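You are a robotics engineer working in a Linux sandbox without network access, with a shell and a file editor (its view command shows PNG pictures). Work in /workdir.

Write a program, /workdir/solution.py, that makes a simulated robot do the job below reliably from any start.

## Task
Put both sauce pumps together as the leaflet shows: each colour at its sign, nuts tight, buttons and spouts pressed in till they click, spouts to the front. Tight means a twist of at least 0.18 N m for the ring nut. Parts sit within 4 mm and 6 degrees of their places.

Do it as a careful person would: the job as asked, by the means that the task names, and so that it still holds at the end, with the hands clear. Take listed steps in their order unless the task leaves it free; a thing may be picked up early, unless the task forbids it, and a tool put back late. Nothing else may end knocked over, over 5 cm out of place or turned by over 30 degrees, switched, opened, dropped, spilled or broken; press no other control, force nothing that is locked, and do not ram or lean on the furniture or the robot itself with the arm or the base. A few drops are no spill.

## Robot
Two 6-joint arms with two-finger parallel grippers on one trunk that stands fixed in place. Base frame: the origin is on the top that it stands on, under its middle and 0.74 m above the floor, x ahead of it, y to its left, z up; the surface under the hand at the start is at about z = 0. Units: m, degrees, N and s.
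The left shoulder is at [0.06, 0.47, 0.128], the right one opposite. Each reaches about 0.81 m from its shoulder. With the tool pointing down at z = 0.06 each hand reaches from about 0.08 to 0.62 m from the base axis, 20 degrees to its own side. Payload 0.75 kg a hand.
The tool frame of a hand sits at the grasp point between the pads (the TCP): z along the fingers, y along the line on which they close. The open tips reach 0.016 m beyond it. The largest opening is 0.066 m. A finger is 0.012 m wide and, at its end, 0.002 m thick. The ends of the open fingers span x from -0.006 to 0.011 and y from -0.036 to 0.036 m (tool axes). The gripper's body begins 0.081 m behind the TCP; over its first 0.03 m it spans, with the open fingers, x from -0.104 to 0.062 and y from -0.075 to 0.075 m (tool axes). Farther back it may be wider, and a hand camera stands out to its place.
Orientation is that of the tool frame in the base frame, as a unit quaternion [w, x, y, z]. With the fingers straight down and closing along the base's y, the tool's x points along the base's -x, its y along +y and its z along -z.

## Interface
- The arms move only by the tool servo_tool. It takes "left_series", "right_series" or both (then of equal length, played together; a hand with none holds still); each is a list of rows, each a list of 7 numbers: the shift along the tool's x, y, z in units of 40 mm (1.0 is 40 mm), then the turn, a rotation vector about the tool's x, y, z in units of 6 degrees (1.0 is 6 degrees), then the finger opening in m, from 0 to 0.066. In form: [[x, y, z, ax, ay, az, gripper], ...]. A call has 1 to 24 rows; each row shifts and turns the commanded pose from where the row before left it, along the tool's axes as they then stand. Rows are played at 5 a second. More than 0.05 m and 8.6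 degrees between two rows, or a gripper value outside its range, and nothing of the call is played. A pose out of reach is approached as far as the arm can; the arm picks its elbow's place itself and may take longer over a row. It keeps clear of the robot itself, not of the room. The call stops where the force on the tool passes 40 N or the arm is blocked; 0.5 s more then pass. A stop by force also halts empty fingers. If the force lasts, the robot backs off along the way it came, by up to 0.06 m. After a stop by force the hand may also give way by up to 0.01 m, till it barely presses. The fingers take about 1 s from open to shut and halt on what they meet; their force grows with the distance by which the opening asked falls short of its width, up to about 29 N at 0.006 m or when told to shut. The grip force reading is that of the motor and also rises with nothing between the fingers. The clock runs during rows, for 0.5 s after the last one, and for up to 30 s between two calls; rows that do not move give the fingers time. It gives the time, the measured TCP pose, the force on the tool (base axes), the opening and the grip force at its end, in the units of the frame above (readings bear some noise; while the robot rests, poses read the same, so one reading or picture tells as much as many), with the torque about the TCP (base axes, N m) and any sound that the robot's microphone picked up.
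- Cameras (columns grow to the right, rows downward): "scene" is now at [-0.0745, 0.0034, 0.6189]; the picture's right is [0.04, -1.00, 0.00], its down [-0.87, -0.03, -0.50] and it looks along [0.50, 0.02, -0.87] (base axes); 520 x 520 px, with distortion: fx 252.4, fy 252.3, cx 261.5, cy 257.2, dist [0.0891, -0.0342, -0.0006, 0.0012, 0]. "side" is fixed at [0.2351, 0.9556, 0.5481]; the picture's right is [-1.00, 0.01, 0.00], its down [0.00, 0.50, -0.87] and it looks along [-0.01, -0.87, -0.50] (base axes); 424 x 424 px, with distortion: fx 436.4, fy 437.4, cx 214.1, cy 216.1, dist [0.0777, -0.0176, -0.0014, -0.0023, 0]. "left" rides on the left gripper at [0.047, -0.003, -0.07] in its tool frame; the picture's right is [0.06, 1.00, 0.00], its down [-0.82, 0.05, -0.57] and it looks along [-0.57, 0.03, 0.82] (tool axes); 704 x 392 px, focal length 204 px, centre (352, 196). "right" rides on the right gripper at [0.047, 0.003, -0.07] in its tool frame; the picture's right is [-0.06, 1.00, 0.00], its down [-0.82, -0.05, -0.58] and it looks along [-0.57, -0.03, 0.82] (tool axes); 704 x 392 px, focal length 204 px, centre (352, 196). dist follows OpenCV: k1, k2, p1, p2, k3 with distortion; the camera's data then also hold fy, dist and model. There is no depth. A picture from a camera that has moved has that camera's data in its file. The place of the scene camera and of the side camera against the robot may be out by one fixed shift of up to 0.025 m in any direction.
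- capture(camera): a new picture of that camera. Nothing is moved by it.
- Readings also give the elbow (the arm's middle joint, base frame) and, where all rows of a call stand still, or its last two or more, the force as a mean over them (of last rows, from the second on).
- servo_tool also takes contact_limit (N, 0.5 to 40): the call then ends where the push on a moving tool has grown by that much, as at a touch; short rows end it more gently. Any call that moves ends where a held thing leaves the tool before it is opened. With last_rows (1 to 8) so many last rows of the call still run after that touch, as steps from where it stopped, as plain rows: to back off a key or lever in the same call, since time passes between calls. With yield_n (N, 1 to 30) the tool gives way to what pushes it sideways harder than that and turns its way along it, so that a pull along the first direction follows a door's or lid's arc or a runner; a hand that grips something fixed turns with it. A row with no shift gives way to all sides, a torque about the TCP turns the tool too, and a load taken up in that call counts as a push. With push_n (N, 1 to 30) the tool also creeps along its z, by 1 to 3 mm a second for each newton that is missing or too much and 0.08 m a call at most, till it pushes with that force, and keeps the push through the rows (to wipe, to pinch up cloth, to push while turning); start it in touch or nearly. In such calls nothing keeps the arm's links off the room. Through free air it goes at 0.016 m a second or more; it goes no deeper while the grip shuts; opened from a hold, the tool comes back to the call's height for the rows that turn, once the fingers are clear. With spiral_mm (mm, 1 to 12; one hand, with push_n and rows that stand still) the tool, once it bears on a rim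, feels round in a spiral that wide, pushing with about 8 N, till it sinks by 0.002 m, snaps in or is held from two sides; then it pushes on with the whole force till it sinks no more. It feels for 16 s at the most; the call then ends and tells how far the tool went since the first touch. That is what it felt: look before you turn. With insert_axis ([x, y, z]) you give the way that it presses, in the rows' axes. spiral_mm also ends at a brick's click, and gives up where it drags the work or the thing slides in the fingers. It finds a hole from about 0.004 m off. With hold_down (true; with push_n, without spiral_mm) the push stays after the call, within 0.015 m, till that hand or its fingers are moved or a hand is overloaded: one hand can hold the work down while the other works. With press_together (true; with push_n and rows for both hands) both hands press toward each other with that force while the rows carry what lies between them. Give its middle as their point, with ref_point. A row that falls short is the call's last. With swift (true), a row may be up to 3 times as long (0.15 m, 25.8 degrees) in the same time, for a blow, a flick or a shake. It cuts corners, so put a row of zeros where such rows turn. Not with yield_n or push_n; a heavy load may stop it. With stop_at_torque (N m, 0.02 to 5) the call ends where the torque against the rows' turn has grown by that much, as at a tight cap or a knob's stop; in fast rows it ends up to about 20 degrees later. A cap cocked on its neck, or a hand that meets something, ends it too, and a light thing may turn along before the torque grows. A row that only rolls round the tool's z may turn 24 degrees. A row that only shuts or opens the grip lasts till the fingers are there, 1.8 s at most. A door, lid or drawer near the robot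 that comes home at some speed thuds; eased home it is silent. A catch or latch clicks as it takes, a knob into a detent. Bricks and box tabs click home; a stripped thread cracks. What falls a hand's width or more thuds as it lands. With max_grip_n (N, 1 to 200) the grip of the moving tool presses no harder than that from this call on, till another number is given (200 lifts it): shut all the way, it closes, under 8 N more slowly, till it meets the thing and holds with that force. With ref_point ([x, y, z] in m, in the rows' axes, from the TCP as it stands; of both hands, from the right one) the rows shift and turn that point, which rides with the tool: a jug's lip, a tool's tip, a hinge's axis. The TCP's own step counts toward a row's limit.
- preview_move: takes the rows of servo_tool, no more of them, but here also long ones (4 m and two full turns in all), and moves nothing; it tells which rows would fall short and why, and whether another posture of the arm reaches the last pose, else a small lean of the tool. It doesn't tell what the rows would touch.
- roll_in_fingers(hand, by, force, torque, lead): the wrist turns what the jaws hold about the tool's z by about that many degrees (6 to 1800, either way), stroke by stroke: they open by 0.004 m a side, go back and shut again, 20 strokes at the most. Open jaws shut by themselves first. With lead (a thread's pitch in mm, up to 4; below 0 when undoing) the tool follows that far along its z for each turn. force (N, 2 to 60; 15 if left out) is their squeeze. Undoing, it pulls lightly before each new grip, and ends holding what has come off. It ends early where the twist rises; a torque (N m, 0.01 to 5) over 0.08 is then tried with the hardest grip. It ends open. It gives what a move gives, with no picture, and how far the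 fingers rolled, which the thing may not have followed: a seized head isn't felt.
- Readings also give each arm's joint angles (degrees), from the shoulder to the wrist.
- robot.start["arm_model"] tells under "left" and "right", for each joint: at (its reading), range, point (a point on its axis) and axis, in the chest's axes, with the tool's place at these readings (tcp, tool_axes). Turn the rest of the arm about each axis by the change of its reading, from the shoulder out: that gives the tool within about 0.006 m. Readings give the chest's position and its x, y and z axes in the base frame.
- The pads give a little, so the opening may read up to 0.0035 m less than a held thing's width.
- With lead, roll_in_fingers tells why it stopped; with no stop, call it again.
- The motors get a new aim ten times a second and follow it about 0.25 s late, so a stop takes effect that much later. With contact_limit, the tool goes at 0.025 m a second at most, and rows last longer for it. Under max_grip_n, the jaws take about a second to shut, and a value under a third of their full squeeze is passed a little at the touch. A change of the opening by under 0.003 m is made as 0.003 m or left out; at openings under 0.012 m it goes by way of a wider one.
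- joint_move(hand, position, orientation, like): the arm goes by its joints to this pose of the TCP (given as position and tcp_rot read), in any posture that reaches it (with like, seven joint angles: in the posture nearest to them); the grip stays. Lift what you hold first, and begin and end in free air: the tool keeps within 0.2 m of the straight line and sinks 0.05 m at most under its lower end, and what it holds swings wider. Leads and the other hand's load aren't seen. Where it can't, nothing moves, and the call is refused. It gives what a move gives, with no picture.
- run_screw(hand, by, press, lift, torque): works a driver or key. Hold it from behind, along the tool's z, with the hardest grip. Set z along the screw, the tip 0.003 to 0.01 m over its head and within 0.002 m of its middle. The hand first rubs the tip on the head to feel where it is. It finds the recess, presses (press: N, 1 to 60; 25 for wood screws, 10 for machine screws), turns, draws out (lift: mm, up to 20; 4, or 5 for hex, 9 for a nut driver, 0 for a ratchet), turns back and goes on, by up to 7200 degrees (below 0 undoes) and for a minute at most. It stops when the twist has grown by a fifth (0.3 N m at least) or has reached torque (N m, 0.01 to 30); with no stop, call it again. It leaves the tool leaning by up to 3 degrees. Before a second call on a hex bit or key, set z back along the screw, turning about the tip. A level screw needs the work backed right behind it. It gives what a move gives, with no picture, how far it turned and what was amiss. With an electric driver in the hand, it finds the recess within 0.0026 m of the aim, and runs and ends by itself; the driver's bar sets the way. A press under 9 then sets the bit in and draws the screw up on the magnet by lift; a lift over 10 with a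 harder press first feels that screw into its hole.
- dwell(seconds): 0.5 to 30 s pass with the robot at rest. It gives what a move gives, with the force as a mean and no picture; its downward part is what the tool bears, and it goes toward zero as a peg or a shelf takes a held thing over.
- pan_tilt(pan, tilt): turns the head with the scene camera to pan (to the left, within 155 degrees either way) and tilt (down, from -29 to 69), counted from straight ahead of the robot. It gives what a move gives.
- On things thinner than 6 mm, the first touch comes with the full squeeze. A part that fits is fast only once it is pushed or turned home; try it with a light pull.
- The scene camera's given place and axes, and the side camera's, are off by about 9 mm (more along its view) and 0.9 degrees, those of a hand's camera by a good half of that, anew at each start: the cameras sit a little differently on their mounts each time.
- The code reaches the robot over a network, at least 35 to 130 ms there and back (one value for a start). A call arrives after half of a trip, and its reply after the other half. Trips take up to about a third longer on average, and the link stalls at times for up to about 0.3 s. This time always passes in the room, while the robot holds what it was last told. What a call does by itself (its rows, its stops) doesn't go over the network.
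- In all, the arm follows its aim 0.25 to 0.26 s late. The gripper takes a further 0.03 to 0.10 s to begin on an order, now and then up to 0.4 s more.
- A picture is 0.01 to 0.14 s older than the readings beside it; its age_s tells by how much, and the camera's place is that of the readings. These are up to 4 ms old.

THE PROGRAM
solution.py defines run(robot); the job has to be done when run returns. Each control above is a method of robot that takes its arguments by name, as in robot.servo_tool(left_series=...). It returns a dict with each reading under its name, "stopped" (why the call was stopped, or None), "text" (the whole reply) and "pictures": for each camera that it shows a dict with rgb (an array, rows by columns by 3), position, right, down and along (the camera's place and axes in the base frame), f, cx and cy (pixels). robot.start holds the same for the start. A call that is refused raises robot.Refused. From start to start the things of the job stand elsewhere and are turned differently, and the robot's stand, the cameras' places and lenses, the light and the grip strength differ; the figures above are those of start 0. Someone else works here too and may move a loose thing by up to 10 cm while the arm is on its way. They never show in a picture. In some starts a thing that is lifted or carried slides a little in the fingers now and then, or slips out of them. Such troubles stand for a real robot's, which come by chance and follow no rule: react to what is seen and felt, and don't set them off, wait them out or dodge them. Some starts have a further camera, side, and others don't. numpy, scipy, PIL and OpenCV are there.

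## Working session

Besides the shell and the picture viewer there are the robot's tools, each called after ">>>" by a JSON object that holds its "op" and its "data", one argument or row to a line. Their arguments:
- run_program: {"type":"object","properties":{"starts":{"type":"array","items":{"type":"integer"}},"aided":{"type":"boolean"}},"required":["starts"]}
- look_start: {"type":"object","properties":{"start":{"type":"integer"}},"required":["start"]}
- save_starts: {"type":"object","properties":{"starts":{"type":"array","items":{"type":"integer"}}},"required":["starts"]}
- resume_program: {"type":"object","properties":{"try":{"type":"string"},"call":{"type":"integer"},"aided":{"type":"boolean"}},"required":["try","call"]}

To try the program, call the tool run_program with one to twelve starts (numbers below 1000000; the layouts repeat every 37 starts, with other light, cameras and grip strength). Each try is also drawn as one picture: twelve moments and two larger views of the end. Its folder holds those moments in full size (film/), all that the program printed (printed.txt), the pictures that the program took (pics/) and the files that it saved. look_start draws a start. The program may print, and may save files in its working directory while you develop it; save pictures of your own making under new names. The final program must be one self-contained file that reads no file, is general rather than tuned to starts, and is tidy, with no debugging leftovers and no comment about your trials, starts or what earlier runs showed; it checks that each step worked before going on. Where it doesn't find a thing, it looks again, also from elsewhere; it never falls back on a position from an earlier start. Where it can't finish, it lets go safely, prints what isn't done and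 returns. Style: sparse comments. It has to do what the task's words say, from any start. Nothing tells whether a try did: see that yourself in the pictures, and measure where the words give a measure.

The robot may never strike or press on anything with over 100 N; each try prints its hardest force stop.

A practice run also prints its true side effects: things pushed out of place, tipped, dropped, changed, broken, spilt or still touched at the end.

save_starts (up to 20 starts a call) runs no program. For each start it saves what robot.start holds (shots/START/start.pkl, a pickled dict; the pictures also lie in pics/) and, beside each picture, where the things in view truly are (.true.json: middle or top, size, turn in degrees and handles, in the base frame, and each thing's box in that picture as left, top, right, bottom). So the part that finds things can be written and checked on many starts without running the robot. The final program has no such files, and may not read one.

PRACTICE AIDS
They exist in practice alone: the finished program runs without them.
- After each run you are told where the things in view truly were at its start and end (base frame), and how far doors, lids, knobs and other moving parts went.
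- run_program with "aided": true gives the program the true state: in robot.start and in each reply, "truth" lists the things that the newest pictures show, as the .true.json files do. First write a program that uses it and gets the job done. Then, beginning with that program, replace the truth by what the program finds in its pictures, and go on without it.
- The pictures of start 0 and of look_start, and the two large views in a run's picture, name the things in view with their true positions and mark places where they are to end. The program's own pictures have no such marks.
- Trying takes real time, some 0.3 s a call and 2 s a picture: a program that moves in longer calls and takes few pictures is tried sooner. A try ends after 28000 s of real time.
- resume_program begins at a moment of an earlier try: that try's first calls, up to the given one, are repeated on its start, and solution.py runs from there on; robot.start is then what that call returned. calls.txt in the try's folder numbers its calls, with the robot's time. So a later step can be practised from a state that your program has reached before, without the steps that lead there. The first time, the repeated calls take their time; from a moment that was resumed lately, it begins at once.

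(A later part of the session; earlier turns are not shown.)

```bash
cd /workdir && cat src/e_parts.py
```

```text
# ---------------------------------------------------------------- shapes (given in mm)

def circle(n):
    a = (np.arange(n) + 0.5) * 2 * np.pi / n
    return np.c_[np.cos(a), np.sin(a), 0 * a]


def spaced(a, b, step):
    n = max(int(norm(np.subtract(b, a)) / step), 1)
    return a + np.subtract(b, a) * (np.arange(n)[:, None] + 0.5) / n


class Block:
    """A box or a cylinder that the arms keep clear of."""

    def __init__(self, middle, half, R=np.eye(3)):
        self.middle, self.half, self.R = np.array(middle, float), np.array(half, float), R

    def distance(self, points):
        d = np.abs((points - self.middle) @ self.R)
        if len(self.half) == 2:
            d = np.stack([np.hypot(d[..., 0], d[..., 1]), d[..., 2]], -1)
        d = d - self.half
        return norm(np.maximum(d, 0), axis=-1) + np.minimum(d.max(-1), 0)


def post(x, y, radius, top, bottom=0.0):
    return Block([x, y, (top + bottom) / 2], [radius, (top - bottom) / 2])


class Solid:
    """A body of revolution; its profile runs from the bottom's middle outward, up, and into the bore."""
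    round = True

    def __init__(self, profile):
        self.r, self.z = np.array(profile, float).T / 1000
        self.normals = unit(np.c_[np.diff(self.z), -np.diff(self.r)])
        self.radius, self.bottom, self.height = self.r.max(), self.z.min(), self.z.max()
        self.outside = slice(0, self.z.argmax() + 1)
        corners = np.c_[self.r, self.z][self.outside]
        rings = np.vstack([corners, *(spaced(a, b, 0.012) for a, b in zip(corners, corners[1:]) if b[1] - a[1] > 0.02)])
        self.cloud = np.vstack([circle(12) * r + z * UP for r, z in rings if r])
        self.blocks = [post(0, 0, self.r[k:k + 2].max(), self.z[k + 1], self.z[k])
                       for k in range(self.outside.stop - 1) if self.z[k + 1] > self.z[k]]

    def hides(self, points, eye):
        r, z = self.r[self.outside] - 0.0004, self.z[self.outside]
        ray = eye - points
        t = (z - points[:, 2:]) / (ray[:, 2:] + 1e-12)
        through = norm(points[:, None, :2] + t[..., None] * ray[:, None, :2], axis=2) < r
        nearest = points + ray * np.clip(-dot(points[:, :2], ray[:, :2]) / (dot(ray[:, :2], ray[:, :2]) + 1e-12), 0, 1)[:, None]
        inside = norm(nearest[:, :2], axis=1) < np.interp(nearest[:, 2], z, r, 0, 0)
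        hidden = (through & (t > 0.001) & (t < 1)).any(1) | (inside & (norm(nearest - points, axis=1) > 1e-4))
        at_mouth = np.maximum(norm(points[:, :2], axis=1), norm(points[:, :2] + t[:, -1:] * ray[:, :2], axis=1))
        return hidden & (at_mouth >= self.r[-1])

    def edges(self, eye):
        """Points and directions of the creases and outlines that show from eye."""
        found, far, bearing = [], norm(eye[:2]), np.arctan2(eye[1], eye[0])
        for k in range(1, len(self.r) - 1):
            r, z, (a, b) = self.r[k], self.z[k], self.normals[k - 1:k + 1]
            out = circle(int(8 + r * 1300))
            facing = np.c_[out @ eye - r, np.full(len(out), eye[2] - z)] @ np.c_[a, b] > 0
            out = out[facing.any(1) if a[0] * b[1] > a[1] * b[0] else facing.all(1)]
            found.append((out * r + z * UP, np.cross(UP, out), k < self.outside.stop))
            if k + 1 < self.outside.stop and b[0] > 0.5 and self.z[k + 1] - z > 0.003:
                cos = (r - b[1] * (eye[2] - z) / b[0]) / (far + 1e-9)
                for angle in bearing + np.array([-1, 1]) * np.arccos(cos) if abs(cos) < 1 else ():
                    out = np.array([np.cos(angle), np.sin(angle), 0])
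                    ends = out * r + z * UP, out * self.r[k + 1] + self.z[k + 1] * UP
                    line = spaced(*ends, 0.003)
                    found.append((line, 0 * line + unit(ends[1] - ends[0]), True))
        points, along = (np.vstack([f[i] for f in found]) for i in (0, 1))
        shown = ~(np.concatenate([np.full(len(f[0]), f[2]) for f in found]) & self.hides(points, eye))
        return points[shown], along[shown]


class Spout:
    """A bent tube on a collar, with its origin at the end of the plug below the collar and its mouth toward +x."""
    round, radius, bottom = False, 0.005, 0.0
    LINE = np.array([(u, 0, z) for u, z in [(0, 24), (0, 50), (4, 60), (13, 67), (58, 68), (68, 62), (75, 43)]]) / 1000
    COLLAR = Solid([(0, 13.5), (9, 13.5), (9, 23.6), (0, 23.6)])

    def __init__(self):
        pieces = list(zip(self.LINE, self.LINE[1:]))
        self.spine = np.vstack([spaced(a, b, 0.003) for a, b in pieces])
        self.along = unit(ndimage.gaussian_filter1d(np.gradient(self.spine, axis=0), 0.8, 0, mode='nearest'))
        self.cloud = np.vstack([np.zeros(3), self.COLLAR.cloud, *(self.spine[::2] + d * self.radius for d in (*circle(4), UP, -UP))])
        self.blocks = [Block((a + b) / 2, [self.radius, norm(b - a) / 2 + 0.002], swing(UP, unit(b - a))) for a, b in pieces]
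        self.blocks.append(post(0, 0, 0.009, 0.024))

    def hides(self, points, eye):
        ray, to = unit(eye - points)[:, None], self.spine - points[:, None]
        return ((norm(np.cross(to, ray), axis=2) < 0.85 * self.radius) & (dot(to, ray) > self.radius)).any(1)

    def edges(self, eye):
        aside = np.cross(self.along, unit(eye - self.spine))
        keep, ring = norm(aside, axis=1) > 0.3, circle(36)
        points = np.vstack([(self.spine + sign * self.radius * unit(aside))[keep] for sign in (-1, 1)] + [ring * 0.009 + 0.0236 * UP])
        shown = ~self.hides(points, eye)
        return points[shown], np.vstack([self.along[keep], self.along[keep], np.cross(UP, ring)])[shown]


class Stand:
    """Origin on the top plate's middle; x runs from the red sign to the yellow one, the front is at -y."""
    round = False
    HALF, HEIGHT = np.array([0.127, 0.072]), 0.1257
    NECKS = {'red': np.array([-0.06, 0.015, 0]), 'yellow': np.array([0.06, 0.015, 0])}
    TO_SOCKET = np.array([0, -0.057, 0])
    NECK = Solid([(0, 0), (20.5, 0), (20.5, 15.3), (18, 15.3), (16.2, 13.3), (16.2, 0)])
    SOCKET = Solid([(0, 0), (11, 0), (11, 13.3), (7.5, 13.3), (5.5, 11.3), (5.5, 0)])
    blocks = [Block([0, 0, -HEIGHT / 2], [*HALF, HEIGHT / 2]), *(post(x, 0.015, 0.0215, 0.0153) for x in (-0.06, 0.06)),
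              *(post(x, -0.042, 0.011, 0.0133) for x in (-0.06, 0.06))]

    def hides(self, points, eye):
        low, high = np.r_[-self.HALF, -self.HEIGHT], np.r_[self.HALF, -0.001]
        a, b = ((corner - points) / (eye - points + 1e-12) for corner in (low, high))
        return np.maximum(np.minimum(a, b).max(1), 0) < np.minimum(np.maximum(a, b).min(1), 1)

    def edges(self, eye):
        found = []
        for neck in self.NECKS.values():
            out = circle(60)
            out = out[~self.NECK.hides(out * 0.04, eye - neck)]
            found.append((neck + out * 0.04, np.cross(UP, out)))
            for solid, at in ((self.NECK, neck), (self.SOCKET, neck + self.TO_SOCKET)):
                points, along = solid.edges(eye - at)
                found.append((at + points[points[:, 2] > 0.011], along[points[:, 2] > 0.011]))
        return tuple(np.vstack([f[i] for f in found]) for i in (0, 1))


class Tray:
    HALF, FLOOR, RIM = 0.12, 0.008, 0.013
    blocks = [Block(rz(a) @ [0.1175, 0, 0.0065], [0.0025, 0.12, 0.0065], rz(a)) for a in rad([0, 90, 180, 270])]
    blocks.append(Block([0, 0, 0], [HALF, HALF, FLOOR - 0.002]))

    def edges(self, eye):
        side = spaced([self.HALF, -self.HALF, 0], [self.HALF, self.HALF, 0], 0.008)
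        sides = [rz(a) for a in rad([0, 90, 180, 270])]
        return (np.vstack([side @ R.T + UP * (0.003 if eye @ R[:, 0] > self.HALF else self.RIM) for R in sides]),
                np.vstack([0 * side + R[:, 1] for R in sides]))


class Kind:
    """A sort of part: its shape, its finish, points inside it that show the finish, and whether it may lie."""

    def __init__(self, name, shape, finish, marrow, may_lie=False):
        self.name, self.shape, self.finish, self.may_lie = name, shape, finish, may_lie
        self.marrow = np.array(marrow, float) / 1000
        self.core, self.sort = self.marrow[0], name.split()[-1]

    def stances(self, lying):
        """Ways to rest: the part's axes, and the height of its core over the floor."""
        if not lying:
            return [(rz(a), self.core[2] - self.shape.bottom) for a in rad([0] if self.shape.round else np.arange(0, 360, 8))]
        tip = np.pi / 2 + (rad(8.8) if 'plunger' in self.name else 0)
        lift = -((self.shape.cloud - self.core) @ ry(tip).T)[:, 2].min()
        return [(rz(a) @ ry(tip), lift) for a in rad(np.arange(0, 360, 12))]


def axial(*heights):
    return [(0, 0, z) for z in heights]


PLUNGER = Solid([(0, 0), (13, 0), (13, 12), (5, 12), (5, 64), (0, 64)])
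BUTTON = Solid([(0, 0), (12, 0), (12, 12), (19, 12), (19, 24), (15, 28), (0, 28)])
KINDS = {kind.name: kind for kind in [
    Kind('barrel', Solid([(0, 0), (14, 0), (16, 2), (16, 80), (19, 80), (19, 92), (13.8, 92), (13.4, 80)]),
         'chrome', [(0, 0, 91), *(circle(6) * 16 + 91 * UP)], True),
    Kind('ball', Solid([(0, -8), (4, -7), (7, -4), (8, 0), (7, 4), (4, 7), (0, 8)]), 'shine', axial(0)),
    Kind('spring', Solid([(0, 0), (13, 0), (13, 50), (10.6, 50), (10.6, 0)]), 'chrome', axial(25, 10, 40), True),
    Kind('nut', Solid([(0, 0), (26, 0), (26, 28), (5.8, 28), (5.8, 26)]), 'black', axial(27)),
    Kind('spout', Spout(), 'chrome', [(35, 0, 67.5), (0, 0, 45), (13, 0, 67), (58, 0, 68), (72, 0, 52)]),
    *(Kind(f'{colour} plunger', PLUNGER, colour, axial(6, 25, 40, 55), True) for colour in Stand.NECKS),
    *(Kind(f'{colour} button', BUTTON, colour, [(0, 0, 20), (11, 0, 20), (-11, 0, 20), (0, 11, 20), (0, -11, 20)])
      for colour in Stand.NECKS)]}


class Thing:
    """A shape at a place."""

    def __init__(self, shape, p, R, kind=None):
        self.shape, self.p, self.R, self.kind = shape, np.array(p, float), R, kind
        self.score = 0.0

    def at(self, local):
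        return self.p + np.asarray(local) @ self.R.T

    def copy(self, shift=0.0):
        return Thing(self.shape, self.p + shift, self.R, self.kind)

    def seen_from(self, p, R):
        return Thing(self.shape, (self.p - p) @ R, R.T @ self.R, self.kind)

    def carried_to(self, p, R):
        return Thing(self.shape, p + R @ self.p, R @ self.R, self.kind)

    def turned(self, D, pivot):
        return Thing(self.shape, pivot + D @ (self.p - pivot), D @ self.R, self.kind)

    @property
    def blocks(self):
        return [Block(self.at(b.middle), b.half, self.R @ b.R) for b in self.shape.blocks]

    def hides(self, points, eye):
        return self.shape.hides((points - self.p) @ self.R, (eye - self.p) @ self.R)

    def edges(self, view, blockers):
        """Edge points in the room, and their directions in the picture."""
        points, along = self.shape.edges((view.C - self.p) @ self.R)
        points = self.at(points)
        shown = view.shows(points, blockers)
        points, along = points[shown], along[shown] @ self.R.T
        return points, unit(view.project(points + 1e-4 * along) - view.project(points))


# ---------------------------------------------------------------- finding things

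FLOORS = (0.0, 0.008)
STAND_IN_SIGHT = 0.22
# How far a fit may shift and turn a part: on the table, seen from afar and from close by; in the fingers.
LOOSE = np.r_[0.004, 0.004, 0.003, rad([1.5, 1.5, 8])]
STANDING = np.r_[0.002, 0.002, 0.0004, rad([0.5, 0.5, 3])]
HELD = np.r_[0.0005, 0.0007, 0.0007, rad([0.5, 1, 1.5])]


def doubled(direction):
    """The doubled angle of the normal to an edge that runs this way."""
    x, y = direction[..., 0], direction[..., 1]
    return np.stack([y * y - x * x, -2 * x * y], -1)


def watching(views, point, blockers, most=9):
    views = [v for v in views if norm(v.C - point) < 0.6 and v.shows(point[None], blockers)[0]]
    return sorted(views, key=lambda v: norm(v.C - point))[:most]


def edge_score(thing, views, blockers, shifts=np.zeros((1, 3))):
    """How well the thing's edges match the pictures at each of these shifts, from 0 to 1."""
    total, count = np.zeros(len(shifts)), 40
    for v in views:
        points, along = thing.edges(v, blockers)
        total += dot(v.read('lines', points + shifts[:, None]), doubled(along)).sum(1)
        count += len(points)
    return total / count


def ranked(values, first, last):
    return np.sort(values.reshape(len(values), -1), 1)[:, first:last].mean(1)


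def ball_score(middles, views):
    """How much a ball at each of these places would stand out by its gleam and its reflections."""
    total = 0
    for v in views:
        rings = np.array([1.5, 3, 4.5, 6, 8, 10, 13])[:, None, None] / 1000 * circle(12) @ swing(UP, unit(middles[0] - v.C)).T
        white, texture = (v.read(name, middles[:, None, None] + rings) for name in ('white', 'texture'))
        gleam = white[:, :3].mean((1, 2)) - ranked(white[:, 4], 3, 12)
        glint = ranked(white[:, :4], -6, None) - ranked(white[:, 5:], -6, -3)
        busy = ranked(texture[:, 1:4], 0, 27) - ranked(texture[:, 6], 4, 11)
        total += np.clip(np.c_[gleam / 4, glint / 4, busy / 2.5], -1, 1) @ [0.4, 0.35, 0.25]
    return total / (len(views) + 1)


def coil_score(spring, view, shifts):
    """How well the spring's outline parts a busy patch of the picture from calm surroundings, at each shift."""
    points = spring.at(np.vstack([circle(36) * 0.0125 + z * UP for z in (0.0007, 0.0493)]))
    corners = points[cv2.convexHull(np.float32(view.project(points)), returnPoints=False)[:, 0]]
    outline = np.vstack([spaced(a, b, 0.002) for a, b in zip(corners, np.roll(corners, 1, 0))])
    uv = view.project(outline)
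    out = unit(np.roll(uv, 1, 0) - np.roll(uv, -1, 0))[:, ::-1] * [-1, 1]
    out *= np.sign(dot(out, uv - uv.mean(0)))[:, None]
    uv = view.project(outline + shifts[:, None])
    busy = [np.minimum(pick(view.maps['texture'], uv + k * out) / 3.5, 1) for k in (-5, -1, 4, 7)]
    return (np.minimum(*busy[:2]) - np.mean(busy[2:], 0)).mean(1)


def close_score(thing, view, blockers, shifts=np.zeros((1, 3))):
    """How well a part suits a close picture at each of these shifts."""
    if thing.kind.name == 'ball':
        return ball_score(thing.p + shifts, [view])
    return coil_score(thing, view, shifts) if thing.kind.name == 'spring' else edge_score(thing, [view], blockers, shifts)


def finish_score(thing, views, blockers):
    points = thing.at(thing.kind.marrow)
    values = np.concatenate([v.read(thing.kind.finish, points)[v.shows(points, blockers)] for v in views])
    return values.sum() / 255 / (len(values) + 1)


def fit(thing, views, blockers, spread, capture=(0.002, 0.001, 0.0005, 0.0005), frame=np.eye(3), pivot=None):
    """Moves the thing onto the edges in the pictures. spread: how far it may shift and turn about the frame's axes."""
    p0, R0, x = thing.p, thing.R, np.zeros(6)
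    pivot = thing.at(thing.kind.core if thing.kind else np.zeros(3)) if pivot is None else pivot
    for reach in capture:
        J, miss, weight = [np.zeros((0, 6))], [[]], [[]]
        for v in views:
            points, along = thing.edges(v, blockers)
            if len(points) < 4:
                continue
            normal = along[:, ::-1] * [-1, 1]
            sigma = max(reach * v.f / norm(pivot - v.C), 0.8)
            steps = np.arange(-np.ceil(2.5 * sigma), np.ceil(2.5 * sigma) + 0.1, 0.5)
            uv = v.project(points)[:, None] + steps[:, None] * normal[:, None]
            edges = pick(v.maps['edges'], uv)
            strength = np.sqrt(np.maximum(dot(edges, doubled(along)[:, None]), 0) * norm(edges, axis=2))
            left, middle, right = strength[:, :-2], strength[:, 1:-1], strength[:, 2:]
            appeal = (middle > left) * (middle >= right) * pick(v.free, uv[:, 1:-1]) * middle / (middle + 3)
            appeal = appeal * np.exp(-0.5 * (steps[1:-1] / sigma) ** 2)
            best = np.arange(len(points)), appeal.argmax(1)
            a, b, c = left[best], middle[best], right[best]
            offset = steps[1:-1][best[1]] + 0.25 * (c - a) / np.maximum(2 * b - a - c, 1e-6)
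            P = (points - v.C) @ v.R
            by_point = v.f / P[:, 2:] * np.c_[normal, -dot(normal, P[:, :2]) / P[:, 2]] @ v.R.T
            J.append(np.c_[by_point @ frame, np.cross(points - pivot - frame @ x[:3], by_point) @ frame] / sigma)
            miss.append(np.clip(offset, -9 * sigma, 9 * sigma) / sigma)
            weight.append((appeal[best] > 0) * (b / (b + 1.5)) ** 2)
        J, miss, weight, step = np.vstack(J), np.concatenate(miss), np.concatenate(weight), np.zeros(6)
        prior = 1 / np.asarray(spread) ** 2
        for scale in (1.5, 1.0, 0.6, 0.6):
            w = weight / (1 + ((miss - J @ step) / scale) ** 2) ** 2
            step = np.linalg.solve(J.T @ (w[:, None] * J) + np.diag(prior), J.T @ (w * miss) - prior * x)
        x = x + step
        D = turn(frame @ x[3:])
        thing.p, thing.R = pivot + frame @ x[:3] + D @ (p0 - pivot), D @ R0


def polished(thing, view, blockers, spread, frame=np.eye(3), pivot=None):
    """The thing fitted to a close picture, with its score."""
    thing = thing.copy()
    if thing.kind.name in ('ball', 'spring'):
        shifts = grid(*np.linspace(-1, 1, 7) * np.minimum(spread[:3, None], 0.0015)).reshape(-1, 3) @ frame.T
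        scores = close_score(thing, view, blockers, shifts)
        thing.p += shifts[scores > scores.max() - 0.03].mean(0)
    else:
        fit(thing, [view], blockers, spread, (0.0015, 0.001, 0.0005, 0.0003), frame, pivot)
    thing.score = close_score(thing, view, blockers)[0]
    return thing


def in_fingers(thing, view, pad, across, rise=0.001):
    """Where a held part is now that sat in the fingers as thing: it may have slid down or swung about the pads."""
    down = unit(across * across[2] - UP)
    frame = np.c_[np.cross(across, down), across, down]
    shifts = grid([-0.001, 0, 0.001], [0], np.arange(-rise, 0.024, 0.001)).reshape(-1, 3)
    guesses, per_metre, per_degree = [], *{'spring': (3, 0.012), 'spout': (8, 0.008)}.get(thing.kind.name, (2, 0.004))
    for angle in np.arange(-36, 37, 3):
        swung = thing.turned(turn(across * rad(angle)), pad)
        doubt = np.abs(shifts) @ [15, 0, per_metre] + per_degree * abs(angle)
        scores = close_score(swung, view, [], shifts @ frame.T) - doubt
        guesses.append((scores.max(), doubt[scores.argmax()], swung.copy(frame @ shifts[scores.argmax()])))
    best = polished(thing, view, [], HELD, frame, pad)
    bar = best.score + 0.02
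    for _, doubt, guess in sorted(guesses, key=lambda guess: -guess[0])[:3]:
        guess = polished(guess, view, [], HELD, frame, pad)
        if guess.score - doubt > bar:
            best, bar = guess, guess.score - doubt
    return best


def grid(xs, ys, zs):
    return np.stack(np.meshgrid(xs, ys, zs, indexing='ij'), -1)


def flat_shifts(reach):
    return grid(*[np.arange(-reach, reach + 1e-4, 0.0015)] * 2, [0]).reshape(-1, 3)


def finish_map(views, finish, points, blockers):
    """How much of a finish the pictures agree on at these points, and how many of them show each point."""
    flat = points.reshape(-1, 3)
    total, count = np.zeros((2, len(flat)))
    for v in views:
        near = np.flatnonzero(norm(flat - v.C, axis=1) < 0.55)
        near = near[v.shows(flat[near], blockers)]
        total[near] += v.read(finish, flat[near]) / 255
        count[near] += 1
    return (total / (count + 0.7)).reshape(points.shape[:-1]), count.reshape(points.shape[:-1])


def find_stand(views):
    points = grid(np.arange(0.03, 0.55, 0.004), np.arange(-0.4, 0.4, 0.004), [Stand.HEIGHT])[:, :, 0]
    radius = np.hypot(*np.mgrid[-13:14, -13:14]) * 0.004
    ring, beyond = (radius > 0.026) & (radius < 0.038), (radius > 0.043) & (radius < 0.052) | (radius < 0.014)
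    best = {}
    for colour in Stand.NECKS:
        match = cv2.filter2D(finish_map(views, colour, points, [])[0], -1, ring / ring.sum() - beyond / beyond.sum())
        peaks = match == ndimage.maximum_filter(match, 9)
        best[colour] = sorted(zip(match[peaks], map(tuple, points[peaks])), reverse=True)[:5]
    pairs = [(min(a, b), np.array(red), np.array(yellow)) for a, red in best['red'] for b, yellow in best['yellow']
             if abs(norm(np.subtract(red, yellow)) - 0.12) < 0.012]
    score, red, yellow = max(pairs, key=lambda pair: pair[0], default=(0, 0, 0))
    if score < STAND_IN_SIGHT:
        raise Trouble('the stand is not in sight')
    R = rz(np.arctan2(*(yellow - red)[1::-1]))
    stand = Thing(Stand(), red - R @ Stand.NECKS['red'], R)
    fit(stand, [v for v in views if v.C[2] > 0.2], [], [0.005] * 3 + [0.005, 0.005, 0.05], (0.003, 0.002, 0.001, 0.0005, 0.0005))
    stand.score = score
    return stand


def settle(kind, seed, views, blockers, floor, lying):
    """The best way for a part to rest with its core near the seed."""
    span = np.arange(-0.009, 0.01, 0.002 if kind.name == 'ball' else 0.003)
    lengthwise = np.arange(-0.024, 0.025, 0.003) if lying or not kind.shape.round else span
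    tried = []
    for R, height in kind.stances(lying):
        heading = R[:, 2 if lying else 0]
        shifts = grid(lengthwise, span, FLOORS).reshape(-1, 3) @ rz(np.arctan2(heading[1], heading[0])).T
        thing = Thing(kind.shape, np.r_[seed[:2], floor + height] - R @ kind.core, R, kind)
        tried.append(shifted(thing, views if kind.name == 'ball' else views[:5], blockers, shifts))
    return max(tried, key=lambda thing: thing.score * (0.1 + finish_score(thing, views, blockers)))


def refine(thing, views, blockers):
    kind = thing.kind
    if kind.name == 'ball':
        shifts = grid(*[np.arange(-0.002, 0.0021, 0.0005)] * 2, [-0.001, 0, 0.001]).reshape(-1, 3)
        scores = ball_score(thing.at(kind.core) + shifts, views)
        thing.p, thing.score = thing.p + shifts[scores > scores.max() - 0.03].mean(0), scores.max()
    else:
        fit(thing, views, blockers, LOOSE)
        thing.score = edge_score(thing, views, blockers)[0]
        thing.score *= np.sqrt(finish_score(thing, views, blockers))


def shifted(thing, views, blockers, shifts):
    """The thing at that one of the shifts where it suits the pictures best."""
    scores = ball_score(thing.p + shifts, views) if thing.kind is KINDS['ball'] else edge_score(thing, views, blockers, shifts)
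    best = thing.copy(shifts[scores.argmax()])
    best.score = scores.max()
    return best


def reconsidered(thing, views, blockers):
    """The best of a long part's places, as it may have been fitted end for end, or somewhat along itself."""
    middle = thing.at((thing.shape.cloud.min(0) + thing.shape.cloud.max(0)) / 2)
    heading = thing.R[:, 2 if thing.shape.round else 0]
    shifts = grid(np.arange(-0.012, 0.0121, 0.0015), *[[-0.0015, 0, 0.0015]] * 2).reshape(-1, 3) @ rz(np.arctan2(heading[1], heading[0])).T
    guesses = [shifted(thing.turned(rz(angle), middle), views, blockers, shifts) for angle in rad([-3, 3, 177, 183])]
    for guess in guesses:
        refine(guess, views, blockers)
    return max([thing] + guesses, key=lambda guess: guess.score)


def search(kind, views, blockers, taken, area, floor, lying, tries):
    """Likely places of a part within area (x from, to, y from, to) and outside the taken blocks, the best first."""
    height = floor + kind.stances(lying)[0][1]
    points = grid(np.arange(*area[:2], 0.004), np.arange(*area[2:], 0.004), height + np.array(FLOORS))
    share = finish_map(views, kind.finish, points, blockers)[0].max(2)
    size = {'ball': 0.8, 'nut': 0.5, 'barrel': 3.5}.get(kind.name, 1.5)
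    share = blur(share, size) - 0.8 * blur(share, 1.5 * size + 2)
    peaks = (share == ndimage.maximum_filter(share, 5)) & (share > 0.02)
    seeds = points[:, :, 1][peaks][np.argsort(-share[peaks])]
    found = []
    for seed in seeds[gap(seeds, taken) > 0.002][:tries]:
        near = watching(views, seed, blockers)
        if near:
            found.append(settle(kind, seed, near, blockers, floor, lying))
            refine(found[-1], near, blockers)
            if found[-1].score > 0.15 and (lying or not kind.shape.round):
                found[-1] = reconsidered(found[-1], near, blockers)
            found[-1].rank = len(found)
    found = [thing for thing in found if gap(thing.at(kind.marrow), taken).min() > 0.002]
    return sorted(found, key=lambda thing: -thing.score)


def gap(points, blocks):
    return np.min([b.distance(points) for b in blocks] + [np.ones(points.shape[:-1])], 0)
```

```bash
cd /workdir && cat src/f_room.py src/g_arm.py
```

```text
# ---------------------------------------------------------------- the room

TABLE = (0.02, 0.62, -0.68, 0.68)
WANTED = {'red button': 1, 'yellow button': 1, 'red plunger': 1, 'yellow plunger': 1, 'nut': 2, 'barrel': 2,
          'spout': 2, 'spring': 2, 'ball': 2}
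SURE = {'red button': 0.48, 'yellow button': 0.48, 'spout': 0.36, 'spring': 0.22, 'ball': 0.4}


def sure(thing):
    return thing.score > SURE.get(thing.kind.name, 0.31)


def find_trays(views, blockers, floor):
    points = grid(np.arange(0.05, 0.6, 0.004), np.arange(-0.66, 0.66, 0.004), [floor + 0.008])[:, :, 0]
    wood, count = finish_map(views, 'wood', points, blockers)
    bare = np.where(count > 0, 0.5 - wood, 0)
    cells, matches = np.moveaxis(np.mgrid[-46:47, -46:47], 0, -1) * 0.004, []
    yaws = rad(np.arange(-45, 45, 3))
    for yaw in yaws:
        out = np.abs(cells @ rz(yaw)[:2, :2]).max(-1) - Tray.HALF
        inner, outer = (out < 0) & (out > -0.02), (out > 0) & (out < 0.02)
        matches.append(cv2.filter2D(bare, -1, inner / inner.sum() - outer / outer.sum(), borderType=cv2.BORDER_CONSTANT))
    matches, trays = np.array(matches), []
    for _ in range(2):
        k, i, j = np.unravel_index(matches.argmax(), matches.shape)
        if matches[k, i, j] > 0.25:
            trays.append(Thing(Tray(), [*points[i, j, :2], floor], rz(yaws[k])))
            fit(trays[-1], views, blockers, [0.004, 0.004, 1e-4, 1e-3, 1e-3, 0.03])
        matches[:, norm(points - points[i, j], axis=2) < 0.24] = 0
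    return trays


def find_walls(views, blockers, floor):
    """The table stands in a corner: its far edge and its right edge are at the walls."""
    walls = []
    for axis, sign, ways, across in ((0, 1, np.arange(0.56, 0.9, 0.004), np.arange(-0.5, -0.2, 0.01)),
                                     (1, -1, np.arange(0.52, 0.9, 0.004), np.arange(0.22, 0.58, 0.01))):
        points = np.moveaxis(grid(*[sign * ways, across][::1 - 2 * axis], [floor])[:, :, 0], axis, 0)
        wood = np.percentile(finish_map(views, 'wood', points, blockers)[0], 75, axis=1) > 0.3
        edge = ways[np.argmin(np.r_[wood[:-1], False])]
        walls.append(Block(np.eye(3)[axis] * sign * (edge + 2), [2, 2, 2]))
    return walls + [Block(walls[0].middle + [-0.09, 0, 2.22], [2, 2, 2])]


def find_leaflet(points):
    """The leaflet is the leaning plane that holds most of the points that were seen."""
    points, tip, best = points[(points[:, 2] > 0.02) & (points[:, 2] < 0.27) & (points[:, 0] > 0.33)], rad(35), []
    for yaw in rad(np.arange(-50, 50, 0.5)):
        R = rz(yaw) @ ry(tip)
        depth = points @ R[:, 0]
        counts, bins = np.histogram(depth, np.arange(0, 0.7, 0.003))
        best.append((counts.max(), bins[counts.argmax()] + 0.0015, yaw))
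    count, depth, yaw = max(best)
    if count < 40:
        return []
    R = rz(yaw) @ ry(tip)
    across = np.sort((points @ R[:, 1])[np.abs(points @ R[:, 0] - depth) < 0.003])
    low, high = max(np.split(across, np.flatnonzero(np.diff(across) > 0.045) + 1), key=len)[[1, -2]]
    foot = depth * np.tan(tip)
    return [Block(R @ [depth + 0.1, (low + high) / 2, foot + 0.11], [0.1, (high - low) / 2 + 0.03, 0.22], R)]


def find_cloth(views, blockers, floor):
    levels = floor + np.arange(0.015, 0.14, 0.02)
    points = grid(np.arange(0.3, 0.64, 0.008), np.arange(-0.5, 0.3, 0.008), levels)
    solid = finish_map(views, 'yellow', points, blockers)[0] > 0.55
    heap = ndimage.binary_opening(ndimage.binary_closing(solid[..., 0], iterations=2), iterations=3)
    top = ndimage.maximum_filter((solid * levels).max(2), 3) + 0.015
    inner = ndimage.binary_erosion(heap)[::3, ::3]
    return [post(x, y, 0.018, z) for (x, y, _), z in zip(points[::3, ::3, 0][inner], top[::3, ::3][inner])]


class Room:
    """What is known of the things on the table."""

    def __init__(self, views, points):
        self.stand = find_stand(views)
        self.floor = self.stand.p[2] - Stand.HEIGHT
        self.trays = find_trays(views, [self.stand], self.floor)
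        self.walls = find_walls(views, [self.stand], self.floor)
        self.fixed = [Block([0, 0, self.floor - 1.002], [2, 2, 1]), *self.walls, *find_leaflet(points), *find_cloth(views, [self.stand], self.floor),
                      post(0, 0, 0.06, 0.04), post(-0.02, 0, 0.045, 0.7),
                      *(post(*shoulder(side)[:2], *size) for side in (1, -1) for size in ((0.115, 0.04), (0.075, 0.16)))]
        self.loose, self.fitted, self.holders = [], [], []
        self.find_parts(views)

    def find_parts(self, views):
        self.loose = []
        for name in WANTED:
            self.look_for(KINDS[name], views, TABLE)
        self.holders += [post(*t.p[:2], 0.012, self.floor + 0.03) for t in self.loose if t.kind.name == 'spout']

    def move_stand(self, new):
        """What sits in the stand goes along with it."""
        for thing in self.fitted + [t for t in self.loose if t.p[2] > self.stand.p[2] - 0.02] + [self.stand]:
            moved = thing.seen_from(self.stand.p, self.stand.R).carried_to(new.p, new.R)
            thing.p, thing.R = moved.p, moved.R
        self.stand.score = new.score

    def find_stand_again(self, views):
        guesses = [self.stand.copy()]
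        with contextlib.suppress(Trouble):
            guesses.append(find_stand(views))
        for guess in guesses:
            blockers = [t.seen_from(self.stand.p, self.stand.R).carried_to(guess.p, guess.R) for t in self.fitted]
            near = watching(views, guess.p + 0.02 * UP, [])
            fit(guess, near, blockers, [0.003, 0.003, 0.001, 0.002, 0.002, 0.02])
            guess.score = edge_score(guess, near, blockers)[0]
        self.move_stand(max(guesses, key=lambda guess: guess.score))

    def blocks(self, without=None):
        things = [self.stand, *self.trays, *self.loose, *self.fitted]
        return self.fixed + self.holders + [b for t in things if t is not without for b in t.blocks]

    def blockers(self, without=None, solid=('barrel', 'nut')):
        return [self.stand] + [t for t in self.loose + self.fitted if t is not without and t.kind.name in solid]

    def floor_at(self, points):
        inside = [(np.abs((points - t.p) @ t.R)[..., :2] < Tray.HALF).all(-1) for t in self.trays]
        return self.floor + Tray.FLOOR * np.any(inside + [points[..., 0] > 9], 0)

    def missing(self, kind):
        return WANTED[kind.name] - sum(t.kind is kind for t in self.loose + self.fitted)

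    def look_for(self, kind, views, area):
        """Adds the parts of this kind that are missing and show in the views. Returns doubtful places."""
        doubts = []
        for lying, tries in ((False, 6), (True, 8), (False, 30)):
            if self.missing(kind) > 0 and (kind.may_lie or not lying):
                taken = self.fixed + [b for t in [self.stand] + self.loose for b in t.blocks]
                taken += [post(*t.p[:2], 0.014, 0.03) for t in self.loose if t.kind.name == 'spout']
                for thing in search(kind, views, self.blockers(), taken, area, self.floor, lying, tries):
                    apart = gap(thing.at(kind.marrow), [b for t in self.loose for b in t.blocks]).min() > 0.002
                    if apart:
                        (self.loose if sure(thing) and self.missing(kind) > 0 else doubts).append(thing)
        self.doubts = getattr(self, 'doubts', []) + doubts
        return sorted(doubts, key=lambda thing: -thing.score)


# ---------------------------------------------------------------- arms

def finger_spheres():
    """x, distance outward from the pad, z and radius, in mm."""
    spheres = [(x, 18, -66, 16) for x in (-13, 3, 19)]
    for z in (15, 11, 7, 2, -4, -11, -19, -28, -39, -51):
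        t = (16 - z) / 54
        r, low, high = 1.5 + 8.5 * t, -2.5 - 19 * t, 10 + 16 * t
        spheres += [(x, 1 + 14.5 * t, z, r) for x in np.linspace(low + r, high - r, 3)]
    return np.array(spheres) / 1000


FINGER_SPHERES = finger_spheres()
BODY_SPHERES = np.array([*((x, y, -88, 19) for x in (-11, 11) for y in np.linspace(-66, 66, 7)), (50, 0, -84, 17),
                         (32, 0, -100, 18), (-88, -12, -122, 30), (-88, 12, -122, 30), (-52, 0, -122, 28),
                         (0, 0, -125, 42), (0, 0, -160, 42), (0, 0, -200, 50)]) / 1000
PAD = np.array([0.0035, 0.0, 0.010])
FRICTION_LAG = rad([0.15, 0.6, 0.45, 0.2, 0.25, 0.2])
RELUCTANCE = np.array([0.2, 1.0, 1.0, 0.05, 0.05, 0.1])
REST = rad([15, -25, 90, 0, 110, 0])


def eased(rows):
    """Shares of a way for about so many rows, with shorter ones at both ends."""
    steps = np.r_[0.5, np.ones(int(np.ceil(max(rows - 1.3, 0)))), 0.5, 0.3] if rows > 1 else np.ones(1)
    return np.cumsum(steps) / steps.sum()


def clearances(middles, radii, blocks):
    """The gap between each set of spheres and each block, up to 0.05 m."""
    gaps = np.full((len(middles), len(blocks)), 0.05)
    low, high = middles.min((0, 1)), middles.max((0, 1))
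    groups = np.array_split(np.arange(len(radii)), max(len(radii) // 24, 1))
    centres = np.stack([middles[:, g].mean(1) for g in groups], 1)
    reach = np.stack([(norm(middles[:, g] - centres[:, i, None], axis=2) + radii[g]).max(1) for i, g in enumerate(groups)], 1)
    for k, block in enumerate(blocks):
        near = block.distance(centres) - reach < 0.03
        for i in np.flatnonzero(near.any(0)):
            rows, g = np.flatnonzero(near[:, i]), groups[i]
            gaps[rows, k] = np.minimum(gaps[rows, k], (block.distance(middles[rows[:, None], g]) - radii[g]).min(1))
    return gaps


class Arm:
    """One arm, moved in true coordinates; the joints' sag and friction are allowed for."""

    def __init__(self, rig, name):
        self.rig, self.name, self.side = rig, name, SIDE[name]
        self.errors = np.zeros(15)
        self.opening, self.held, self.grasped = OPEN, None, None
        self.aim, self.adrift = None, True

    def reading(self, key):
        return np.array(self.rig.reply[f'{self.name}_{key}'], float)

    def told_pose(self):
        return self.reading('position'), Rotation.from_quat(np.roll(self.reading('tcp_rot'), -1)).as_matrix()

    def told_joints(self):
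        """The joint readings, sharpened by the finer reading of the TCP."""
        q = rad(self.reading('joint angles')[[0, 1, 3, 4, 5, 6]])
        (p, R), (p0, R0) = self.told_pose(), forward(self.side, q)[:2]
        J = self.jacobian(q, np.zeros(3))
        A = np.vstack([J[:3] * 8, J[3:], np.eye(6)])
        return q + np.linalg.lstsq(A, np.r_[(p - p0) * 8, turn_of(R @ R0.T), np.zeros(6)], rcond=None)[0]

    def jacobian(self, q, point):
        p, R = forward(self.side, q + 1e-6 * np.eye(7, 6))[:2]
        p = p + R @ point
        return np.c_[p[:6] - p[6], turn_of(R[:6] @ R[6].T)].T / 1e-6

    @property
    def q(self):
        return self.told_joints() + self.errors[:6]

    def pose_at(self, q):
        p, R = forward(self.side, q)[:2]
        return p + self.errors[12:], R

    @property
    def pose(self):
        return self.pose_at(self.q)

    def at(self, point):
        p, R = self.pose
        return p + R @ point

    @property
    def width(self):
        return float(self.reading('grip_width'))

    def solve(self, p, R, slack=0.0):
        return inverse(self.side, p - self.errors[12:], R, slack)

    def spheres(self, q, opening, load=None):
        """Middles and radii of spheres that cover the arm, and the points of a load, at many joint positions."""
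        p, R, elbow, wrist = forward(self.side, q)
        fingers = FINGER_SPHERES + [0, opening / 2, 0, 0]
        hand = np.vstack([fingers, fingers * [1, -1, 1, 1], BODY_SPHERES])
        if load is not None:
            hand = np.vstack([np.c_[load, np.full(len(load), 0.001)], hand])
        along = np.linspace(0.2, 1, 5)[:, None]
        middles = np.hstack([p[:, None] + hand[:, :3] @ np.swapaxes(R, 1, 2), wrist[:, None] + along * (elbow - wrist)[:, None]])
        return middles + self.errors[12:], np.r_[hand[:, 3], 0.045, 0.045, 0.045, 0.045, 0.055]

    def blocks(self, q):
        p, R, elbow, wrist = forward(self.side, q)
        return [Block(p + R @ [-0.02, 0, -0.11], [0.09, 0.085, 0.13], R),
                Block((elbow + wrist) / 2, [0.045, 0.19], swing(UP, unit(wrist - elbow)))]

    def command(self, q, way):
        """What the motors have to be told to bring the joints to q, moving the given ways."""
        upper, fore, hand = np.sin([q[1] + 0.196, q[1] + q[2], q[1] + q[2] + q[4]])
        sag = rad([0, 1.05 * upper + 0.76 * fore + 0.3 * hand, 0.42 * fore + 0.3 * hand, 0, 0, 0])
        return q - self.errors[:6] - sag + way * (FRICTION_LAG + [0, 0.45, 0.3, 0, 0, 0] * np.abs(sag))

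    def anchor(self):
        """Makes the commanded pose known again, as is needed after a stop. For free air only."""
        if self.adrift:
            q = self.command(self.q, 0)
            p, R = forward(self.side, q)[:2]
            self.rig.call('joint_move', hand=self.name, position=p.tolist(), like=np.insert(deg(q), 2, 0).tolist(),
                          orientation=np.roll(Rotation.from_matrix(R).as_quat(), 1).tolist())
            self.aim, self.adrift = (p, R), False

    def servo(self, rows, **options):
        return self.rig.call('servo_tool', **{self.name + '_series': rows}, **options)['stopped']

    def play(self, commands, **options):
        rows = []
        for q in commands:
            (p0, R0), (p1, R1) = self.aim, forward(self.side, q)[:2]
            w = turn_of(R0.T @ R1)
            n = int(max(norm(p1 - p0) / 0.048, norm(w) / rad(8.4))) + 1
            for k in range(n):
                shift = (R0 @ turn(w * k / n)).T @ (p1 - p0) / n
                rows.append([*(shift / 0.04).tolist(), *(deg(w) / n / 6).tolist(), float(self.opening)])
            self.aim = p1, R1
        for i in range(0, len(rows), 24):
            stopped = self.servo(rows[i:i + 24], **options)
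            if stopped:
                self.aim, self.adrift = self.told_pose(), True
                return stopped
        return None

    def follow(self, path, way=0, **options):
        """Moves through joint positions, one a row, and comes to rest with the joints unloaded."""
        commands = []
        for q, step in zip(path, np.diff(np.vstack([self.q, path]), axis=0)):
            way = np.where(np.abs(step) > rad(0.03), np.sign(step), way)
            commands.append(self.command(q, way))
        return self.play(commands + [commands[-1]] * 2 + [self.command(path[-1], 0)], **options)

    def sweep(self, corners, speed=0.04):
        """A path through these joint positions, easing in and out."""
        corners = np.vstack([self.q, corners])
        fine = np.vstack([corners[0], *(np.linspace(a, b, 9)[1:] for a, b in zip(corners, corners[1:]))])
        p, R = forward(self.side, fine)[:2]
        turned = norm(turn_of(R[1:] @ np.swapaxes(R[:-1], 1, 2)), axis=1)
        rows = np.r_[0, np.cumsum(np.maximum(norm(np.diff(p, axis=0), axis=1), turned / 3.3) + 1e-9)] / speed
        return np.array([np.interp(eased(rows[-1]) * rows[-1], rows, joint) for joint in fine.T]).T

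    def line(self, p, R, speed=0.012):
        p0, R0 = self.pose
        w = turn_of(R @ R0.T)
        s = eased(max(norm(p - p0) / speed, norm(w) / (speed * 4)))[:, None]
        path = self.solve(p0 + (p - p0) * s, turn(w * s) @ R0, rad(3))
        if np.isnan(path).any() or np.abs(np.diff(np.vstack([self.q, path]), axis=0)).max() > 0.5:
            raise NoWay('out of reach')
        return path

    def glide(self, p, R, speed=0.012, **options):
        return self.follow(self.line(p, R, speed), **options)

    def raised(self, q, rise):
        """Joint positions with the hand raised by the shoulder alone, which keeps its aim better than a straight move."""
        reach = norm((forward(self.side, q)[0] - shoulder(self.side))[..., :2], axis=-1, keepdims=True)
        return q - np.eye(6)[1] * rise / reach

    def steered(self, q, point, goal):
        """Joint positions near q that put a point of the tool at goal, with the elbow and the turntable left as they are."""
        q, joints = q.copy(), [1, 3, 4]
        for _ in range(3):
            p, R = self.pose_at(q)
            q[joints] += np.linalg.solve(self.jacobian(q, point)[:3, joints], goal - p - R @ point)
        return q

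    def steer(self, point, goal, speed=0.003):
        """A short straight move of a point of the tool."""
        q, start = self.q, self.at(point)
        return self.follow([self.steered(q, point, start + share * (goal - start)) for share in eased(norm(goal - start) / speed)])

    def lift(self, rise):
        p, R = self.pose
        try:
            path = self.line(p + rise * UP, R)
        except NoWay:
            path = self.raised(self.q, rise * eased(rise / 0.012)[:, None])
        self.follow(path)

    def hone(self, point, goal, R, within, rise=0.002):
        """Brings a point of the tool onto goal by small steps, mostly of the light joints."""
        self.anchor()
        for tries in range(11):
            q, (p, now) = self.q, self.pose
            miss, patience = goal - p - now @ point, 1 + 0.1 * tries
            if tries == 10 or norm(miss[:2]) < within * patience and abs(miss[2]) < rise * patience:
                return miss
            far, high = norm(miss[:2]) > 0.004, abs(miss[2]) > rise * patience
            joints = np.array([1, far or high, far, 1, 1, 1])
            care = np.r_[1, 1, 1 if far or high else 0.02, [0.03 if far else 0.004] * 3]
            A = np.vstack([self.jacobian(q, point) * care[:, None] * joints,
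                           np.diag(RELUCTANCE) * (0.01 if far else [0.3, 0.01, 1, 0.3, 0.3, 0.3])])
            self.follow([q + np.linalg.lstsq(A, np.r_[np.r_[miss, turn_of(R @ now.T)] * care, np.zeros(6)], rcond=None)[0]])

    def roll(self, angle, pivot, sink=0.0, step=rad(8), **options):
        """Turns the last joint to an angle while the pads stay on an upright axis through pivot."""
        q, shares = self.q, np.linspace(0, 1, int(abs(angle - self.q[5]) / step) + 2)[1:]
        path = [self.steered(np.r_[q[:5], q[5] + (angle - q[5]) * s], PAD, pivot - sink * s * UP) for s in shares]
        return self.follow(path, np.eye(6)[1] * (sink > 0), **options)

    def grip(self, opening, force=200):
        self.opening = opening
        self.servo([[0.0] * 6 + [float(opening)]] * 2, max_grip_n=force)

    def look(self):
        picture = self.rig.call('capture', camera=self.name)['pictures'][self.name]
        view = View(picture, self.side, self.told_joints(), self.width)
        view.place(self.errors)
        return view

    def route(self, goal, blocks):
        """Corners of a clear way through joint space."""
        start, dice = self.q, np.random.default_rng(0)
        load, gape = self.held and self.held.at(self.held.shape.cloud), max(self.opening, self.width)
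        ends = clearances(*self.spheres(np.array([start, goal]), gape, load), blocks).min(0)
        shares, best = np.linspace(0, 1, 9)[1:, None], None
        for spread in (0, 0.5, 1, 1, 2, 2):
            n = 24 if spread else 1
            corners = start + (goal - start) * np.sort(dice.choice([0, 0.1, 0.5, 0.9, 1], (n, 2, 1)), 1)
            corners += spread * rad(dice.normal([0, -10, -4, 0, 6, 0], [5, 6, 9, 8, 9, 4], (n, 1, 6)) * dice.uniform(0.3, 1.3, (n, 2, 1)))
            corners = np.clip(corners, JOINT_LOW, JOINT_HIGH) if spread else start + (goal - start) * np.array([[[1], [2]]]) / 3
            stops = np.hstack([np.tile(start, (n, 1, 1)), corners, np.tile(goal, (n, 1, 1))])
            steps = np.diff(stops, axis=1)
            path = (stops[:, :-1, None] + steps[:, :, None] * shares).reshape(-1, 6)
            gaps = clearances(*self.spheres(path, gape, load), blocks).reshape(n, -1, len(blocks))
            lack = np.maximum(np.minimum(ends - 0.002, 0.025) - gaps, 0).max((1, 2))
            cost = norm(steps * [1, 1, 1, 0.3, 0.4, 0.2], axis=2).sum(1) + 100 * lack
            k = cost.argmin()
            if best is None or cost[k] < best[0]:
                best = cost[k], lack[k], stops[k, 1:], (gaps[k] - np.minimum(ends - 0.003, 0.004)).min()
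            if best[1] < 0.003:
                break
        if best[3] < 0:
            raise NoWay('no clear way')
        return best[2]

    def travel(self, goal, blocks):
        self.anchor()
        if self.follow(self.sweep(self.route(goal, blocks), 0.03 if self.held else 0.04)):
            raise Trouble('the arm was stopped on its way')


class Rig:
    def __init__(self, robot):
        self.robot, self.reply = robot, robot.start
        self.arms = [Arm(self, name) for name in SIDE]
        self.clicks = 0

    def call(self, tool, **arguments):
        try:
            reply = getattr(self.robot, tool)(**arguments)
        except self.robot.Refused as refusal:
            raise Trouble(f'{tool} was refused: {refusal}') from None
        self.clicks += any(sound in str(reply.get('heard')) for sound in ('snap', 'click'))
        if 'clock' in reply:
            self.reply = reply
        return reply


# x, y, z of the TCP, then yaw, pitch and lean of the left hand; the right one mirrors them.
SURVEY = [(0.30, 0.20, 0.30, -10, 15, 0), (0.44, 0.15, 0.25, -65, 5, 12), (0.37, 0.12, 0.25, -50, 10, 12),
          (0.25, 0.07, 0.25, -25, 10, -12), (0.15, 0.16, 0.25, -85, -5, 0), (0.19, 0.24, 0.25, -150, -5, 0),
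          (0.13, 0.19, 0.22, -10, 0, 4), (0.25, 0.16, 0.22, -70, 35, 15),
          (0.30, 0.25, 0.26, -115, 0, -10), (0.28, 0.30, 0.21, -50, -15, 0), (0.39, 0.27, 0.23, 15, -5, -18),
          (0.37, 0.33, 0.22, -25, 30, -15), (0.41, 0.41, 0.25, -20, 0, -5), (0.38, 0.41, 0.24, 50, 5, 0),
          (0.32, 0.38, 0.27, 85, -5, 10), (0.20, 0.29, 0.23, 35, 0, -10), (0.29, 0.43, 0.25, 15, -10, 0)]


def survey_joints(side, dice=None):
    places = np.array(SURVEY)
    if dice:
        places += dice.uniform(-1, 1, places.shape) * [0.03, 0.03, 0.01, 20, 8, 8] + [0, 0, 0.01, 0, 0, 0]
    return [inverse(side, np.array([x, side * y, z]), hand_down(side * yaw, pitch, side * lean)) for x, y, z, yaw, pitch, lean in places]
```

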